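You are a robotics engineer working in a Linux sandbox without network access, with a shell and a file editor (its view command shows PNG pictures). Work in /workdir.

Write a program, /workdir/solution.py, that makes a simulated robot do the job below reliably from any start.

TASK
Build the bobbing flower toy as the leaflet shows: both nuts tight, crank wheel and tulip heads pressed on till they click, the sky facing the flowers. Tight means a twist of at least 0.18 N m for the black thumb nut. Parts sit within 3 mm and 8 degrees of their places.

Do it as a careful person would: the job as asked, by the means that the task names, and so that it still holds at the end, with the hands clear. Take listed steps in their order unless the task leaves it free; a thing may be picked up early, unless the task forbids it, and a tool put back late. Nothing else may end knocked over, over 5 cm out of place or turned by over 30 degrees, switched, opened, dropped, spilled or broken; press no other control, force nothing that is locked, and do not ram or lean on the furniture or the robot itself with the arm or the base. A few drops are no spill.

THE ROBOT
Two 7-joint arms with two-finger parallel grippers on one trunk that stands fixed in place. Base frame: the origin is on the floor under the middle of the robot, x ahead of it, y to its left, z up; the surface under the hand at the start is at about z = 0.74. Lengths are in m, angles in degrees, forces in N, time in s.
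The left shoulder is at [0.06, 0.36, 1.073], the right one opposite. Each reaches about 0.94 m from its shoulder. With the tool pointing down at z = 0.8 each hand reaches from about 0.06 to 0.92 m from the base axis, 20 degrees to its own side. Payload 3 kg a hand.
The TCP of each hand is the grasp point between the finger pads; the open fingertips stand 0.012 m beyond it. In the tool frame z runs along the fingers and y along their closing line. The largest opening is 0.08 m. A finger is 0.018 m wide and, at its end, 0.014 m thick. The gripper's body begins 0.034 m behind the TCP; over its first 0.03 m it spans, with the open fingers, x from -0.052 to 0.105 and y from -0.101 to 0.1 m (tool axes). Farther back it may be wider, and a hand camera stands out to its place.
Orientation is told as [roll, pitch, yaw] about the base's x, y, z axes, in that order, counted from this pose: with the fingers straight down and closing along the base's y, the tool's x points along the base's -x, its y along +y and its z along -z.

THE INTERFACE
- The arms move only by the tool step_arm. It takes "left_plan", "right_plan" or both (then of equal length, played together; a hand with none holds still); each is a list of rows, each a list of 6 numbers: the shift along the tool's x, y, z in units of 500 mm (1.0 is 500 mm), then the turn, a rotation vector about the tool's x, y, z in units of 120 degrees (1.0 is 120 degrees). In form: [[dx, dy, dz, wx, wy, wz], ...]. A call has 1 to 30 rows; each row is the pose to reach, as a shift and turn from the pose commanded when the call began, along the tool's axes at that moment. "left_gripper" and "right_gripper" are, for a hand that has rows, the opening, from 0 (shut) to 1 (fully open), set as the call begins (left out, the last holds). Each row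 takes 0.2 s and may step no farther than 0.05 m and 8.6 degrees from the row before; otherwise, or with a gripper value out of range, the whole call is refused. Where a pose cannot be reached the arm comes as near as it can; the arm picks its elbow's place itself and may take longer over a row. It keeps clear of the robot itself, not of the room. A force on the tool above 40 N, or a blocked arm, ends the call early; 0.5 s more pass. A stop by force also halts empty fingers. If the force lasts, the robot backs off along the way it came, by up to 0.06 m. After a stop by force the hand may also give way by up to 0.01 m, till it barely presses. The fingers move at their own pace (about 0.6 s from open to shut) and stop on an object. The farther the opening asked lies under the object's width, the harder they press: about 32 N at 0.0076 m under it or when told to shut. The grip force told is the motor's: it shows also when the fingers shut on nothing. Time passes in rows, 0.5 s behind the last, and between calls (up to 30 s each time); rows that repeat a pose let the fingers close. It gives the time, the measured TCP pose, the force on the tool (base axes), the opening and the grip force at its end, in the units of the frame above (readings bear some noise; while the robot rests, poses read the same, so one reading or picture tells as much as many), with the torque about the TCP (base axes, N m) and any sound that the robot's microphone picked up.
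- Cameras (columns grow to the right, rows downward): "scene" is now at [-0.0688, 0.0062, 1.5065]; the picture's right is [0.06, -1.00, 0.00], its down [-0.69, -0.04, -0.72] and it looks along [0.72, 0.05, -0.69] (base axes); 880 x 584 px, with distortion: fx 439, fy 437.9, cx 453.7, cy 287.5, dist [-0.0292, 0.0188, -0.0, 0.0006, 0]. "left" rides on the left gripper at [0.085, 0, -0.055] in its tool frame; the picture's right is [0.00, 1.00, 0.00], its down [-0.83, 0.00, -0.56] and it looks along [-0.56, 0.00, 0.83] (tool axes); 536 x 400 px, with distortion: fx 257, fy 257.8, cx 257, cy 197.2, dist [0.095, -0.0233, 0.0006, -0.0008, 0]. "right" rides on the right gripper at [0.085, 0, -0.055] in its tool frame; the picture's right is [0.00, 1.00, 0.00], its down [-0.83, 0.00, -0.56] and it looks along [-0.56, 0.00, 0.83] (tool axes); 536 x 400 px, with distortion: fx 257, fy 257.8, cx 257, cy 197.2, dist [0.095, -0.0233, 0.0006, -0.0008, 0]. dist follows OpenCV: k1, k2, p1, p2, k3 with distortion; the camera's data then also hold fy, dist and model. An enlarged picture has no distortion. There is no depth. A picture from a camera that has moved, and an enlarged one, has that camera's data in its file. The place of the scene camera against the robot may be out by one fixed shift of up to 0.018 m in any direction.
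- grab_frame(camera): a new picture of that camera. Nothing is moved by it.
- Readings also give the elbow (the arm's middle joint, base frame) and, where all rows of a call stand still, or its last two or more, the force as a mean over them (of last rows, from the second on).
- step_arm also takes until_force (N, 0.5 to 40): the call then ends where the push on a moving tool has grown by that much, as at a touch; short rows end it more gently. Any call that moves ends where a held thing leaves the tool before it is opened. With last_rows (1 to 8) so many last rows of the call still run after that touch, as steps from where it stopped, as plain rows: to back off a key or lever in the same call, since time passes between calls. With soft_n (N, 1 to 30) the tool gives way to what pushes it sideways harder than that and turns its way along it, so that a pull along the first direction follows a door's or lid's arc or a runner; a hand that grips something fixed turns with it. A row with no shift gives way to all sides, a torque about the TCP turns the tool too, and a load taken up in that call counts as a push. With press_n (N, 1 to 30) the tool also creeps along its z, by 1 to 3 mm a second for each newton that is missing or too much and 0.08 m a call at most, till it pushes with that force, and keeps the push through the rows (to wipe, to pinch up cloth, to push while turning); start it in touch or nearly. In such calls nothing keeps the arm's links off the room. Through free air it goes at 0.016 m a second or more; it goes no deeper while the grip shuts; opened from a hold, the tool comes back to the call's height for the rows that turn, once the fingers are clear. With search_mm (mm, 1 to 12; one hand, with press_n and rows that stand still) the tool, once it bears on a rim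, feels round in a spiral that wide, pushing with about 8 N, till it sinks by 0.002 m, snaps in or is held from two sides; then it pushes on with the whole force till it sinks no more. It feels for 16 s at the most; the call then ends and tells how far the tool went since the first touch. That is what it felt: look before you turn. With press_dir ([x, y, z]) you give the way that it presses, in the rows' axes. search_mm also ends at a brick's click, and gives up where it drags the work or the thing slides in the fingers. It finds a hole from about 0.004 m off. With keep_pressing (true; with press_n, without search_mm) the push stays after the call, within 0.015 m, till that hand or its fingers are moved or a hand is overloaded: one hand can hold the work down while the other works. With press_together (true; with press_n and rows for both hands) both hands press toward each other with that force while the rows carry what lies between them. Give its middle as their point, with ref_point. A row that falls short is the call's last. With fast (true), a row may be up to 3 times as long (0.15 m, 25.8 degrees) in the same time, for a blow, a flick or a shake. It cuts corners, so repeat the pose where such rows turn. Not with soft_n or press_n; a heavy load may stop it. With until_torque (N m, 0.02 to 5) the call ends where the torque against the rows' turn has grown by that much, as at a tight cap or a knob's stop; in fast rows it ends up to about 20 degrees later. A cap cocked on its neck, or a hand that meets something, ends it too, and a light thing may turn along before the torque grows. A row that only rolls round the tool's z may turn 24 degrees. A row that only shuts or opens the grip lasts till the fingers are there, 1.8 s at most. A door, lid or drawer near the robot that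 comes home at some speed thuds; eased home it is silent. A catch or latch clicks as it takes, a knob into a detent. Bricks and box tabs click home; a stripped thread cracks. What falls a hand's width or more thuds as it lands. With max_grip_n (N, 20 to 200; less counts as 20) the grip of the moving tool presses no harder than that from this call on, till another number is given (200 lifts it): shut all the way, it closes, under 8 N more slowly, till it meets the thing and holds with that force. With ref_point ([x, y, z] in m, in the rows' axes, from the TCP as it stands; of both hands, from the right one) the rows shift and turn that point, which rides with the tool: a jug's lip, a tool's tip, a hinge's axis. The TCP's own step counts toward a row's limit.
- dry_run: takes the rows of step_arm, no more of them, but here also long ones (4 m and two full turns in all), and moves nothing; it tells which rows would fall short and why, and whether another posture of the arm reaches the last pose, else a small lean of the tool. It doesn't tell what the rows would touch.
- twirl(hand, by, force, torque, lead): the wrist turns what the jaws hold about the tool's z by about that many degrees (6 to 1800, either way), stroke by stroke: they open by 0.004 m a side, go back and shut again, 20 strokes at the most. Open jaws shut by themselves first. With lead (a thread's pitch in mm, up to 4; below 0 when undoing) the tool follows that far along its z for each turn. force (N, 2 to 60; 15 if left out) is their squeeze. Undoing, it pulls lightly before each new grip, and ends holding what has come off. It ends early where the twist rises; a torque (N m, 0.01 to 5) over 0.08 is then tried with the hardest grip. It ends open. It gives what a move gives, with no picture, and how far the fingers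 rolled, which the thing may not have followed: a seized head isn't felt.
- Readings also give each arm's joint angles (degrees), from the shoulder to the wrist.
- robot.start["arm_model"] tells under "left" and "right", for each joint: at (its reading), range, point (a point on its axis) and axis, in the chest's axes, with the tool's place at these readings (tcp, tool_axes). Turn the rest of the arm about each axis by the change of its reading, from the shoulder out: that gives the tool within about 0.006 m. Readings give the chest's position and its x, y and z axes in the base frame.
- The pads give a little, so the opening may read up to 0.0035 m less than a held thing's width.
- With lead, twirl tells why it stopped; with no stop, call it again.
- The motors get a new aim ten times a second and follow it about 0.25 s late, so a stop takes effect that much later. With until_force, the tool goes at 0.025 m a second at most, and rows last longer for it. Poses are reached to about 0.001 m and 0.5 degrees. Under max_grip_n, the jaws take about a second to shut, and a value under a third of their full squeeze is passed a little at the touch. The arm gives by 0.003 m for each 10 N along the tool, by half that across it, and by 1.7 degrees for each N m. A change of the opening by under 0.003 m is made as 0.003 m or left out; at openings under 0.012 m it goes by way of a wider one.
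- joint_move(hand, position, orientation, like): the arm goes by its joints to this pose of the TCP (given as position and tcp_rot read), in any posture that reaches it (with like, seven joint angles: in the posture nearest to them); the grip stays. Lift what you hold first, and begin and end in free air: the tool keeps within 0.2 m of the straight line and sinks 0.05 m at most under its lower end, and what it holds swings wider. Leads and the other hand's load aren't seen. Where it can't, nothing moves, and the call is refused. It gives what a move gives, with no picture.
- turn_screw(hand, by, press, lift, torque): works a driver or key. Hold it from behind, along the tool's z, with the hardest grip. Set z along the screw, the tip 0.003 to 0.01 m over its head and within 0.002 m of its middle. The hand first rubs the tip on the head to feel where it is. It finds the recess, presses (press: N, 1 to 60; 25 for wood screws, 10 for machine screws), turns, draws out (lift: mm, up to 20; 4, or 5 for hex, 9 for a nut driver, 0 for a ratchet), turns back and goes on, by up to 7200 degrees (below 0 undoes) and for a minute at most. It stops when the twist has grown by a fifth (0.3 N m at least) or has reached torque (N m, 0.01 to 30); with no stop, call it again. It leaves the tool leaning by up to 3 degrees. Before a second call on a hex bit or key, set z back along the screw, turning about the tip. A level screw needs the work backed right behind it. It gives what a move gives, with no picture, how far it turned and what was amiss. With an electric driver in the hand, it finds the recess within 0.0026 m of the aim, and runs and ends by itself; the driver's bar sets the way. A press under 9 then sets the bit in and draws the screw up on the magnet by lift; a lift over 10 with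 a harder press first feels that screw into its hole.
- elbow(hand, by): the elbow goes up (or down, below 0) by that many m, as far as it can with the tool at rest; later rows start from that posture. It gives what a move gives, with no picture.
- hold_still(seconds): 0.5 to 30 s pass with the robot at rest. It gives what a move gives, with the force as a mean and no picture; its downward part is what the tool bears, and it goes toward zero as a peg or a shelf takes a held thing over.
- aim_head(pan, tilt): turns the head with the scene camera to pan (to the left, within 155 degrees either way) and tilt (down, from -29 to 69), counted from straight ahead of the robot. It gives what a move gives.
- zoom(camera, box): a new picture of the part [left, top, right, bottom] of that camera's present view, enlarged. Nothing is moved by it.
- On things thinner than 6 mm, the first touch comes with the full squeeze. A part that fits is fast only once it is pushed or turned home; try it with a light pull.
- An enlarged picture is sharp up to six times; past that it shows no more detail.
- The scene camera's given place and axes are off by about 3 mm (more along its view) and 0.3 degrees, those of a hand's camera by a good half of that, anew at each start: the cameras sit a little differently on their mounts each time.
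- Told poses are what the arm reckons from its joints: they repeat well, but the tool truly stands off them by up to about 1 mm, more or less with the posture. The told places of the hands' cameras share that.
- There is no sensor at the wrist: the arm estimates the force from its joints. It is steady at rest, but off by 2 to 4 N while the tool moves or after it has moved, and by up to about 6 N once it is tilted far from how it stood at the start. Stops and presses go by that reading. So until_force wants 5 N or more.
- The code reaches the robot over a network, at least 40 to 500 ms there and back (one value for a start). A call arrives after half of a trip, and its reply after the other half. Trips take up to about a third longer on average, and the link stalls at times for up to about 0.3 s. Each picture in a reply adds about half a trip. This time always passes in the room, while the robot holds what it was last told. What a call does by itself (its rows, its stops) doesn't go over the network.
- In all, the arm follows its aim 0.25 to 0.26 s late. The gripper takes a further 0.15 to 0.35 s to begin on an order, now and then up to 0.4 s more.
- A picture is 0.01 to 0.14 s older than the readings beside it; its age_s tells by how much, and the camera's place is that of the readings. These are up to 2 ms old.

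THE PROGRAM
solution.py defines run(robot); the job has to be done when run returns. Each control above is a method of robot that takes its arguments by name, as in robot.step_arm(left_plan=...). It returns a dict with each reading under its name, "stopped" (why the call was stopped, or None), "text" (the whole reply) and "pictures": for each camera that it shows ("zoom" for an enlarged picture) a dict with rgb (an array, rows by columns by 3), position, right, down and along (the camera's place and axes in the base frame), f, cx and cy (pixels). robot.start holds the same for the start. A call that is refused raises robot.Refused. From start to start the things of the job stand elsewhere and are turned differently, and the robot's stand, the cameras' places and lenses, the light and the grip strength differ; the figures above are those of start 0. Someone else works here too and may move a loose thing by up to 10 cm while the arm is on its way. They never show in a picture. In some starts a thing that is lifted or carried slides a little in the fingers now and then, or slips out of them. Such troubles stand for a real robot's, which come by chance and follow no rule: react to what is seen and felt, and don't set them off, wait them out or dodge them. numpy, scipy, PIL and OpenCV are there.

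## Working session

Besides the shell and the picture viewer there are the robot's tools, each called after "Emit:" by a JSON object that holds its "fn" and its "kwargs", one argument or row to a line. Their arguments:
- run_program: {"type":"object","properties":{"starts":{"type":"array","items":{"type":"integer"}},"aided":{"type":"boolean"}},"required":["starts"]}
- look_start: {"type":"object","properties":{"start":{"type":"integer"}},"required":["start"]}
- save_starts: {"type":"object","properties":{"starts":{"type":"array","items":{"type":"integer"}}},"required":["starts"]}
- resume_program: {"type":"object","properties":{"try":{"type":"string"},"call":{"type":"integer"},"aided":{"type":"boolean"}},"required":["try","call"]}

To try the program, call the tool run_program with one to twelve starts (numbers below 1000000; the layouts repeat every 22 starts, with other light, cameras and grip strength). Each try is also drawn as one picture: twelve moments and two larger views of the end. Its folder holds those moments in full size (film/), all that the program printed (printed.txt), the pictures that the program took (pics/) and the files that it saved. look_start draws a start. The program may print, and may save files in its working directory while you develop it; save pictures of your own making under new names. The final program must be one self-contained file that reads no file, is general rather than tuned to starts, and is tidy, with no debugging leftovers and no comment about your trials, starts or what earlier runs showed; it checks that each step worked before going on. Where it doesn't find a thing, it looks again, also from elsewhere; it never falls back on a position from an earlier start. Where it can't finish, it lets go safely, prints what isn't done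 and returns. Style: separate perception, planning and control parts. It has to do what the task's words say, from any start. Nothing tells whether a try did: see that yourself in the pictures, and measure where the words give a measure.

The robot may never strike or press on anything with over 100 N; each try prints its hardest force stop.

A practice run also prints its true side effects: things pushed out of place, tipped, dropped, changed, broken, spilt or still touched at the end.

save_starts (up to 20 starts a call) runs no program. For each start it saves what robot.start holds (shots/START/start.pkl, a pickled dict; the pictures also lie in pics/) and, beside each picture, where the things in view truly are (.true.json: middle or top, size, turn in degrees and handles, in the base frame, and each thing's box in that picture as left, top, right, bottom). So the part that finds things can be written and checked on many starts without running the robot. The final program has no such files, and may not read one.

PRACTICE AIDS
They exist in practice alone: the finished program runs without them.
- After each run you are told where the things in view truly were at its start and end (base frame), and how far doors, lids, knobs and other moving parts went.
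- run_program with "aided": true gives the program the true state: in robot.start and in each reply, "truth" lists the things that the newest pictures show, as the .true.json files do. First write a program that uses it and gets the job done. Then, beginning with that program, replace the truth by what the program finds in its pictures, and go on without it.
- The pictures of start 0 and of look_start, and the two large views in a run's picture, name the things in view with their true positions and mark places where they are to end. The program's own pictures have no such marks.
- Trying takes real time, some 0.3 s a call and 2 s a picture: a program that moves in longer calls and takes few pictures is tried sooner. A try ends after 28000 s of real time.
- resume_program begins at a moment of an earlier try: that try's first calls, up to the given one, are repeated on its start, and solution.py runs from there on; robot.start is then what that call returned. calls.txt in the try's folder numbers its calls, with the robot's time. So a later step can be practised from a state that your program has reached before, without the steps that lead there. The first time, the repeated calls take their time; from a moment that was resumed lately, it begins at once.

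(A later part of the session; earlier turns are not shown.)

```bash
cd /workdir && ls -la . src dev tools && wc -l src/*.py
```

```text
.:
total 72
drwxr-xr-x  9 agent agent  4096 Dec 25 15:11 .
drwxr-xr-x 22 root  root   4096 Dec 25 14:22 ..
drwxr-xr-x  3 agent agent  4096 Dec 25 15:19 dev
drwxr-xr-x  2 agent agent  4096 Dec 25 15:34 pics
drwxr-xr-x 43 agent agent  4096 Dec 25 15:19 runs
drwxr-xr-x 26 agent agent  4096 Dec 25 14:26 shots
-rw-r--r--  1 agent agent 27489 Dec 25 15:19 solution.py
drwxr-xr-x  2 agent agent  4096 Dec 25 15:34 src
drwxr-xr-x  3 agent agent  4096 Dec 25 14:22 start0
drwxr-xr-x  2 agent agent  4096 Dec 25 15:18 tools

dev:
total 80
drwxr-xr-x 3 agent agent  4096 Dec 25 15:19 .
drwxr-xr-x 9 agent agent  4096 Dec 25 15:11 ..
drwxr-xr-x 2 agent agent  4096 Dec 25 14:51 __pycache__
-rw-r--r-- 1 agent agent   490 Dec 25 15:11 build.py
-rw-r--r-- 1 agent agent 39855 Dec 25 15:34 flower.py
-rw-r--r-- 1 agent agent  3269 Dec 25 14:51 lib0.py
-rw-r--r-- 1 agent agent  6624 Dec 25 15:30 models0.py
-rw-r--r-- 1 agent agent  1814 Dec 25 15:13 s1.py
-rw-r--r-- 1 agent agent  1523 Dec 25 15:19 s2.py
-rw-r--r-- 1 agent agent  2778 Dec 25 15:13 survey.py

src:
total 56
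drwxr-xr-x 2 agent agent  4096 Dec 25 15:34 .
drwxr-xr-x 9 agent agent  4096 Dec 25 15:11 ..
-rw-r--r-- 1 agent agent  2479 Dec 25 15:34 10_geometry.py
-rw-r--r-- 1 agent agent 12135 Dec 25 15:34 20_shapes.py
-rw-r--r-- 1 agent agent  5484 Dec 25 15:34 25_things.py
-rw-r--r-- 1 agent agent 15220 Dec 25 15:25 30_vision.py
-rw-r--r-- 1 agent agent  2254 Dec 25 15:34 35_world.py
-rw-r--r-- 1 agent agent  2283 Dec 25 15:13 50_planning.py

tools:
total 28
drwxr-xr-x 2 agent agent 4096 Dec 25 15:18 .
drwxr-xr-x 9 agent agent 4096 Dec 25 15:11 ..
-rw-r--r-- 1 agent agent 2570 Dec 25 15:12 ba.py
-rw-r--r-- 1 agent agent 2945 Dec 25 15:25 data.py
-rw-r--r-- 1 agent agent 1131 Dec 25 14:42 grid.py
-rw-r--r-- 1 agent agent  661 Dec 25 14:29 mont.py
-rw-r--r-- 1 agent agent  538 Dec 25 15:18 shots.py
  103 src/10_geometry.py
  237 src/20_shapes.py
  105 src/25_things.py
  286 src/30_vision.py
   51 src/35_world.py
   50 src/50_planning.py
  832 total
```

```bash
cd /workdir && cat src/10_geometry.py src/20_shapes.py
```

```text
"""Builds the bobbing flower toy as its leaflet shows.

The file has six parts: geometry, the shapes of the things, perception, planning, control and the job.
Poses are 4 x 4 matrices in the robot's base frame, in metres; shapes are written in millimetres.
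"""
import copy
import itertools

import cv2
import numpy as np
from scipy.spatial.transform import Rotation

# ======================================================================================================
# Geometry
# ======================================================================================================

MM = 0.001
X, Y, Z = np.eye(3)
TABLE = 0.74


def unit(v):
    v = np.asarray(v, float)
    return v / np.maximum(np.linalg.norm(v, axis=-1, keepdims=True), 1e-12)


def norm(v):
    return float(np.linalg.norm(v))


def wrap(angle):
    return (angle + 180.0) % 360.0 - 180.0


def angle_between(a, b):
    return float(np.degrees(np.arccos(np.clip(unit(a) @ unit(b), -1, 1))))


def heading(v):
    return float(np.degrees(np.arctan2(v[1], v[0])))


def shift(*offset):
    T = np.eye(4)
    T[:3, 3] = np.ravel(offset)
    return T


def turn(axis, degrees):
    """A turn about an axis through the origin."""
    T = np.eye(4)
    T[:3, :3] = cv2.Rodrigues(unit(axis) * np.radians(degrees))[0]
    return T


def turn_about(point, rotation):
    """The same turn, about a point."""
    return shift(point) @ rotation @ shift(-np.asarray(point))


def turn_onto(a, b):
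    """The smallest turn that takes the direction a to the direction b."""
    axis = np.cross(a, b)
    if norm(axis) < 1e-9:
        axis = np.cross(a, X if abs(unit(a)[0]) < 0.9 else Y)
    return turn(axis, angle_between(a, b))


def turn_vector(T):
    """The rotation vector of a pose, in degrees."""
    return Rotation.from_matrix(T[:3, :3]).as_rotvec(degrees=True)


def twist(six):
    """The pose for a shift and a rotation vector in radians."""
    return shift(six[:3]) @ turn(six[3:], np.degrees(norm(six[3:])))


def inverse(T):
    out = np.eye(4)
    out[:3, :3] = T[:3, :3].T
    out[:3, 3] = -T[:3, :3].T @ T[:3, 3]
    return out


def apply(T, points):
    return np.asarray(points, float) @ T[:3, :3].T + T[:3, 3]


def at(T):
    return T[:3, 3].copy()


def at_mm(x, y, z):
    return shift(x * MM, y * MM, z * MM)


def grid(*axes):
    return np.array(list(itertools.product(*axes)), float)


def steps(low, high, step):
    return np.linspace(low, high, int(round((high - low) / step)) + 1)


# ======================================================================================================
# Shapes
# ======================================================================================================

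(CLOTH, WOOD, DARK, GREEN, BLUE, ORANGE, RED, YELLOW, PURPLE, WHITE, AZURE, PLAIN) = range(12)


class Loft:
    """A surface spanned by rings of equally many points (mm), with one paint for each band between two rings."""

    def __init__(self, rings, paints, place=None, inlay=False):
        rings = np.asarray(rings, float) * MM
        if place is not None:
            rings = apply(place, rings)
        bands, n = len(rings) - 1, rings.shape[1]
        ahead = np.roll(rings, -1, axis=1)
        self.quads = np.stack([rings[:-1], ahead[:-1], ahead[1:], rings[1:]], axis=2).reshape(-1, 4, 3)
        self.paint = np.repeat(np.broadcast_to(paints, bands), n)
        self.inlay = inlay
        face = np.arange(bands * n).reshape(bands, n)
        rimmed = np.vstack([-np.ones((1, n), int), face, -np.ones((1, n), int)])
        self.edges = np.vstack([np.stack([rings, ahead], axis=2).reshape(-1, 2, 3),
                                np.stack([rings[:-1], rings[1:]], axis=2).reshape(-1, 2, 3)])
        self.sides = np.vstack([np.stack([rimmed[:-1], rimmed[1:]], axis=2).reshape(-1, 2),
                                np.stack([np.roll(face, 1, axis=1), face], axis=2).reshape(-1, 2)])

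    def moved(self, T):
        twin = copy.copy(self)
        twin.quads, twin.edges = apply(T, self.quads), apply(T, self.edges)
        return twin


class Shape:
    """Several lofts as one rigid thing: faces and edges to look for, boxes and points to keep clear of."""

    def __init__(self, *lofts):
        self.lofts = lofts
        firsts = np.cumsum([0] + [len(loft.quads) for loft in lofts])
        self.quads = np.vstack([loft.quads for loft in lofts])
        self.paint = np.concatenate([loft.paint for loft in lofts])
        self.inlay = np.concatenate([np.full(len(loft.quads), loft.inlay) for loft in lofts])
        self.normal = unit(np.cross(self.quads[:, 2] - self.quads[:, 0], self.quads[:, 3] - self.quads[:, 1]))
        self.centre = self.quads.mean(axis=1)
        self.edges = np.vstack([loft.edges for loft in lofts])
        self.sides = np.vstack([np.where(loft.sides < 0, -1, loft.sides + first)
                                for loft, first in zip(lofts, firsts)])
        solid = [loft.quads.reshape(-1, 3) for loft in lofts if not loft.inlay]
        self.boxes = np.array([[points.min(axis=0), points.max(axis=0)] for points in solid])
        self.corners = grid(*zip(self.boxes[:, 0].min(axis=0), self.boxes[:, 1].max(axis=0)))
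        self.middle = self.corners.mean(axis=0)
        self.radius = norm(self.corners[0] - self.middle)
        self._cloud = None

    @property
    def cloud(self):
        """Points on the surface, about 3 mm apart."""
        if self._cloud is None:
            patches = []
            for a, b, c, d in self.quads[~self.inlay]:
                s = np.linspace(0, 1, 2 + int(max(norm(b - a), norm(c - d)) / 0.003))[:, None, None]
                t = np.linspace(0, 1, 2 + int(max(norm(d - a), norm(c - b)) / 0.003))[None, :, None]
                patches.append(((a + (b - a) * s) * (1 - t) + (d + (c - d) * s) * t).reshape(-1, 3))
            points = np.vstack(patches)
            outermost_first = points[np.argsort(-np.linalg.norm(points - self.middle, axis=1))]
            kept = np.unique(np.round(outermost_first / 0.003).astype(int), axis=0, return_index=True)[1]
            self._cloud = outermost_first[kept]
        return self._cloud


def joined(placed):
    return Shape(*[loft.moved(T) for shape, T in placed for loft in shape.lofts])


def ring(outline, z):
    outline = np.asarray(outline, float)
    return np.column_stack([outline, np.broadcast_to(z, len(outline))])


def circle(radius, n=24, centre=(0, 0)):
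    a = np.arange(n) * 2 * np.pi / n
    radius = np.asarray(radius, float) * 2 / (1 + np.cos(np.pi / n))
    return np.column_stack([radius * np.cos(a), radius * np.sin(a)]) + centre


def rectangle(length, width, centre=(0, 0), rounding=0.0):
    arc = np.radians([0, 30, 60, 90] if rounding else [0])
    points = [(sx * (length / 2 - rounding) + rounding * np.cos(a + k * np.pi / 2),
               sy * (width / 2 - rounding) + rounding * np.sin(a + k * np.pi / 2))
              for k, (sx, sy) in enumerate([(1, 1), (-1, 1), (-1, -1), (1, -1)]) for a in arc]
    return np.array(points) + centre


def prism(outline, low, high, paints, place=None):
    """A star-shaped, counter-clockwise outline drawn out along z; paints are for bottom, side and top."""
    hub = np.broadcast_to(np.mean(outline, axis=0), np.shape(outline))
    return Loft([ring(hub, low), ring(outline, low), ring(outline, high), ring(hub, high)], paints, place)


def lathe(profile, paints, place=None, n=24):
    """A body of revolution from (radius, z) pairs that run outward along the bottom, up, and back in."""
    return Loft([ring(circle(r, n), z) for r, z in profile], paints, place)


def lobed(profile, paints, lobes):
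    """A body of revolution from (radius, depth of its lobes, z) triples."""
    wave = np.cos(np.arange(6 * lobes) * np.pi / 3)
    return Loft([ring(circle(r + depth * wave, len(wave)), z) for r, depth, z in profile], paints)


def inlay(outline, z, paint, place=None):
    """A patch, such as the mouth of a hole, that shows through the face just above it."""
    hub = np.broadcast_to(np.mean(outline, axis=0), np.shape(outline))
    return Loft([ring(outline, z), ring(hub, z)], paint, place, inlay=True)


ALONG_X = turn(Y, 90) @ turn(Z, 90)   # takes an outline's x, y to y, z and draws it out along x
UPRIGHT = turn(X, 90)                 # takes an outline's x, y to x, z and draws it out along -y
SIDES = (-1, 1)
HALF_TURN = turn(Z, 180)


def base_shape():
    mouths = [rectangle(12.5, 40.8, (115 * side, 0)) for side in SIDES]
    mouths += [rectangle(60.8, 6.7, (30, -50)), rectangle(90.8, 6.7, (0, 52)), circle(4.15, 12, (-85, -48))]
    studs = [lathe([(3, 20), (3, 85), (3, 115.5), (1.8, 117), (0, 117)], [PLAIN, WHITE, WHITE, WHITE],
                   at_mm(92 * side, 20 * side, 0), 12) for side in SIDES]
    return Shape(prism(rectangle(289.6, 131.6, rounding=5), 0, 20, WOOD), *studs,
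                 *[inlay(mouth, 19.1, DARK) for mouth in mouths])


def wall_shape():
    prong = np.array([(5.8, 47), (27.6, 47), (27.6, 85.6), (9.2, 85.6), (5.8, 80)])
    outlines = [rectangle(55.2, 32.6, (0, 30.7)), rectangle(39.2, 14, (0, 7.4)), prong, prong[::-1] * (-1, 1)]
    return Shape(*[prism(outline, -6, 6, [BLUE, WOOD, BLUE], ALONG_X) for outline in outlines])


def camshaft_shape():
    shaft = lathe([(0, -126.5), (4, -126.5), (5, -125.5), (5, 139.5), (4, 140.5), (0, 140.5)], WOOD, ALONG_X, 16)
    collars = [lathe([(0, -2.1), (8.7, -2.1), (8.7, 2.1), (0, 2.1)], WOOD, at_mm(105.6 * side, 0, 0) @ ALONG_X, 16)
               for side in SIDES]
    cams = [lathe([(0, -8.1), (16.1, -8.1), (16.9, -7.3), (16.9, 7.3), (16.1, 8.1), (0, 8.1)], ORANGE,
                  turn(X, -120 * k) @ at_mm(52 * k, 0, 5) @ ALONG_X) for k in (-1, 0, 1)]
    return Shape(shaft, *collars, *cams)


def deck_shape():
    bushes = [lathe([(9, 12), (9, 25.3), (8.2, 26.1), (6, 26.1), (4.2, 24.3), (4.2, 12), (0, 12)],
                    [WOOD] * 4 + [DARK] * 2, at_mm(52 * k, 0, 0), 20) for k in (-1, 0, 1)]
    holes = [inlay(circle(3.3, 12, (92 * side, 20 * side)), 12, DARK) for side in SIDES]
    return Shape(prism(rectangle(255.6, 55.7, rounding=4.7), 0, 12, [WOOD, WOOD, GREEN]), *bushes, *holes)


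def nut_shape():
    return Shape(lobed([(3.3, 0, 0), (4.9, 0, 0), (11.5, 0.7, 0), (13.1, 0.7, 1.5), (13.1, 0.7, 14.5), (11.5, 0.7, 16),
                        (4.9, 0, 16), (3.3, 0, 16), (3.3, 0, 0)], [YELLOW] + [DARK] * 5 + [YELLOW, PLAIN], 8))


def crank_shape():
    corners = np.radians(22.5 + 45 * np.arange(8))
    return Shape(prism(26.05 * np.column_stack([np.cos(corners), np.sin(corners)]), 0, 17.5, RED, ALONG_X),
                 lathe([(5.8, 17.5), (5.8, 38), (4.6, 39.2), (0, 39.2)], WOOD, at_mm(0, 0, 14.3) @ ALONG_X, 16))


def stem_shape(length):
    return Shape(lathe([(0, 0), (2.9, 0), (3.85, 1), (3.85, length - 0.7), (2.9, length + 0.3), (0, length + 0.3)],
                       GREEN, n=16),
                 lathe([(0, -3), (7.25, -3), (7.25, 0), (0, 0)], GREEN, at_mm(0, 0, length - 44), 16))


def leaf_shape():
    edge = [(7, 5.6), (11, 6.9), (15, 7), (19, 5.6), (22, 3.3)]
    blade = [(x, -y) for x, y in edge] + [(24.2, 0)] + edge[::-1]
    hub = lathe([(4.3, 0), (8.9, 0), (8.9, 14.3), (8.2, 15), (4.3, 15), (4.3, 0)], [GREEN] * 4 + [PLAIN])
    return Shape(hub, prism(blade, 0, 3.5, GREEN), prism(blade, 0, 3.5, GREEN, HALF_TURN))


def tulip_shape(paint):
    return Shape(lobed([(0, 0, 0), (9.4, 0, 0), (12.6, 0, 3), (15.1, 0, 7), (16.6, 0.2, 12), (16.7, 0.5, 18),
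                        (15.8, 1, 25), (13.9, 1.4, 30.9), (11.7, 1.4, 30.9), (9, 0, 18), (0, 0, 18)],
                       [paint] * 8 + [PLAIN] * 2, 5))


def toadstool_shape():
    return Shape(lathe([(0, 0), (3, 0), (4, 1), (4, 14), (7.05, 14), (7.05, 31), (0, 31)], WHITE, n=16),
                 lathe([(0, 31), (15.6, 31), (17, 33.5), (16, 39), (12.7, 43), (9.8, 46), (4, 47.6), (0, 48)], RED))


def fence_shape():
    picket = np.array([(-6, 20), (6, 20), (6, 44.5), (0, 52.5), (-6, 44.5)])
    outlines = [rectangle(132, 14.2, (0, 21.1)), rectangle(60, 14, (0, 7))] + [picket + (20 * k, 0) for k in range(-3, 4)]
    return Shape(*[prism(outline, -3, 3, WHITE, UPRIGHT) for outline in outlines])


def sky_shape():
    a = np.linspace(1.08, -1.08, 15)
    arch = np.vstack([[(-94.7, 90), (94.7, 90)], np.column_stack([107.4 * np.sin(a), 98.2 + 107.7 * np.cos(a)])])
    panels = [(arch, AZURE), (rectangle(189.4, 30, (0, 75)), PLAIN), (rectangle(189.4, 46, (0, 37)), GREEN),
              (rectangle(90, 14, (0, 7)), GREEN)]
    return Shape(*[prism(outline, -3, 3, [WOOD, WOOD, paint], UPRIGHT) for outline, paint in panels],
                 inlay(circle(21.1, 24, (43.7, 155)), 3, YELLOW, UPRIGHT))


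def block_shape(length, width, height, centre=(0, 0)):
    return Shape(prism(rectangle(length, width, centre, 4), 0, height, WOOD))


def cradle_shape():
    posts = [prism(rectangle(10, 14, (82 * u, 13 * v)), 0, 41, WOOD) for u in SIDES for v in SIDES]
    return Shape(prism(rectangle(188.5, 43, rounding=3), 0, 9, WOOD), *posts)


def finger_shape():
    """One finger as its own camera sees it, with its pad's face at y = 0."""
    def block(upper, lower, paint):
        rings = [ring([(x - 0.45, near), (x - 0.45, far), (-x - 0.45, far), (-x - 0.45, near)], z)
                 for z, near, far, x in (upper, lower)]
        return Loft([rings[0] * 0 + rings[0].mean(axis=0), *rings, rings[1] * 0 + rings[1].mean(axis=0)], paint)

    return Shape(block((-5.25, -0.3, 3, 9.15), (9.6, -0.3, 3, 9), PLAIN),
                 block((-5.25, 3, 9.43, 9.15), (9.6, 3, 9.45, 9), DARK),
                 block((-5.25, 9.43, 14.44, 9.15), (9.6, 9.45, 14.3, 9), WHITE),
                 block((-26, 16, 26, 10.5), (-5.25, 8.4, 15.4, 9.45), PLAIN))


# The hand behind its fingers, as boxes in the tool frame: x from, to, y from, to, z from, to.
HAND_BOXES = MM * np.array([(-20, 20, -101, 101, -64, -34), (-24, 24, -104, 104, -112, -64),
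                            (-53, -20, -17, 17, -82, -44), (74, 109, -13, 13, -84, -49), (24, 80, -7, 7, -100, -70),
                            (-46, 46, -46, 46, -250, -108), (0, 75, -92, 92, -152, -113)]
                           ).reshape(-1, 3, 2).transpose(0, 2, 1)
FINGER_BOXES = MM * np.array([(-9, 9, 0, 14.5, -5, 12), (-9.5, 9.5, 8, 19, -12, -5), (-10, 10, 10, 23, -18, -12),
                              (-10.5, 10.5, 10, 26.5, -30, -18), (-10.5, 10.5, 0, 26.5, -34, -30)]
                             ).reshape(-1, 3, 2).transpose(0, 2, 1)
FINGER = finger_shape()
HAND = Shape(*[prism(rectangle(*(high - low)[:2], (high + low)[:2] / 2), low[2], high[2], PLAIN)
               for low, high in HAND_BOXES / MM])
```

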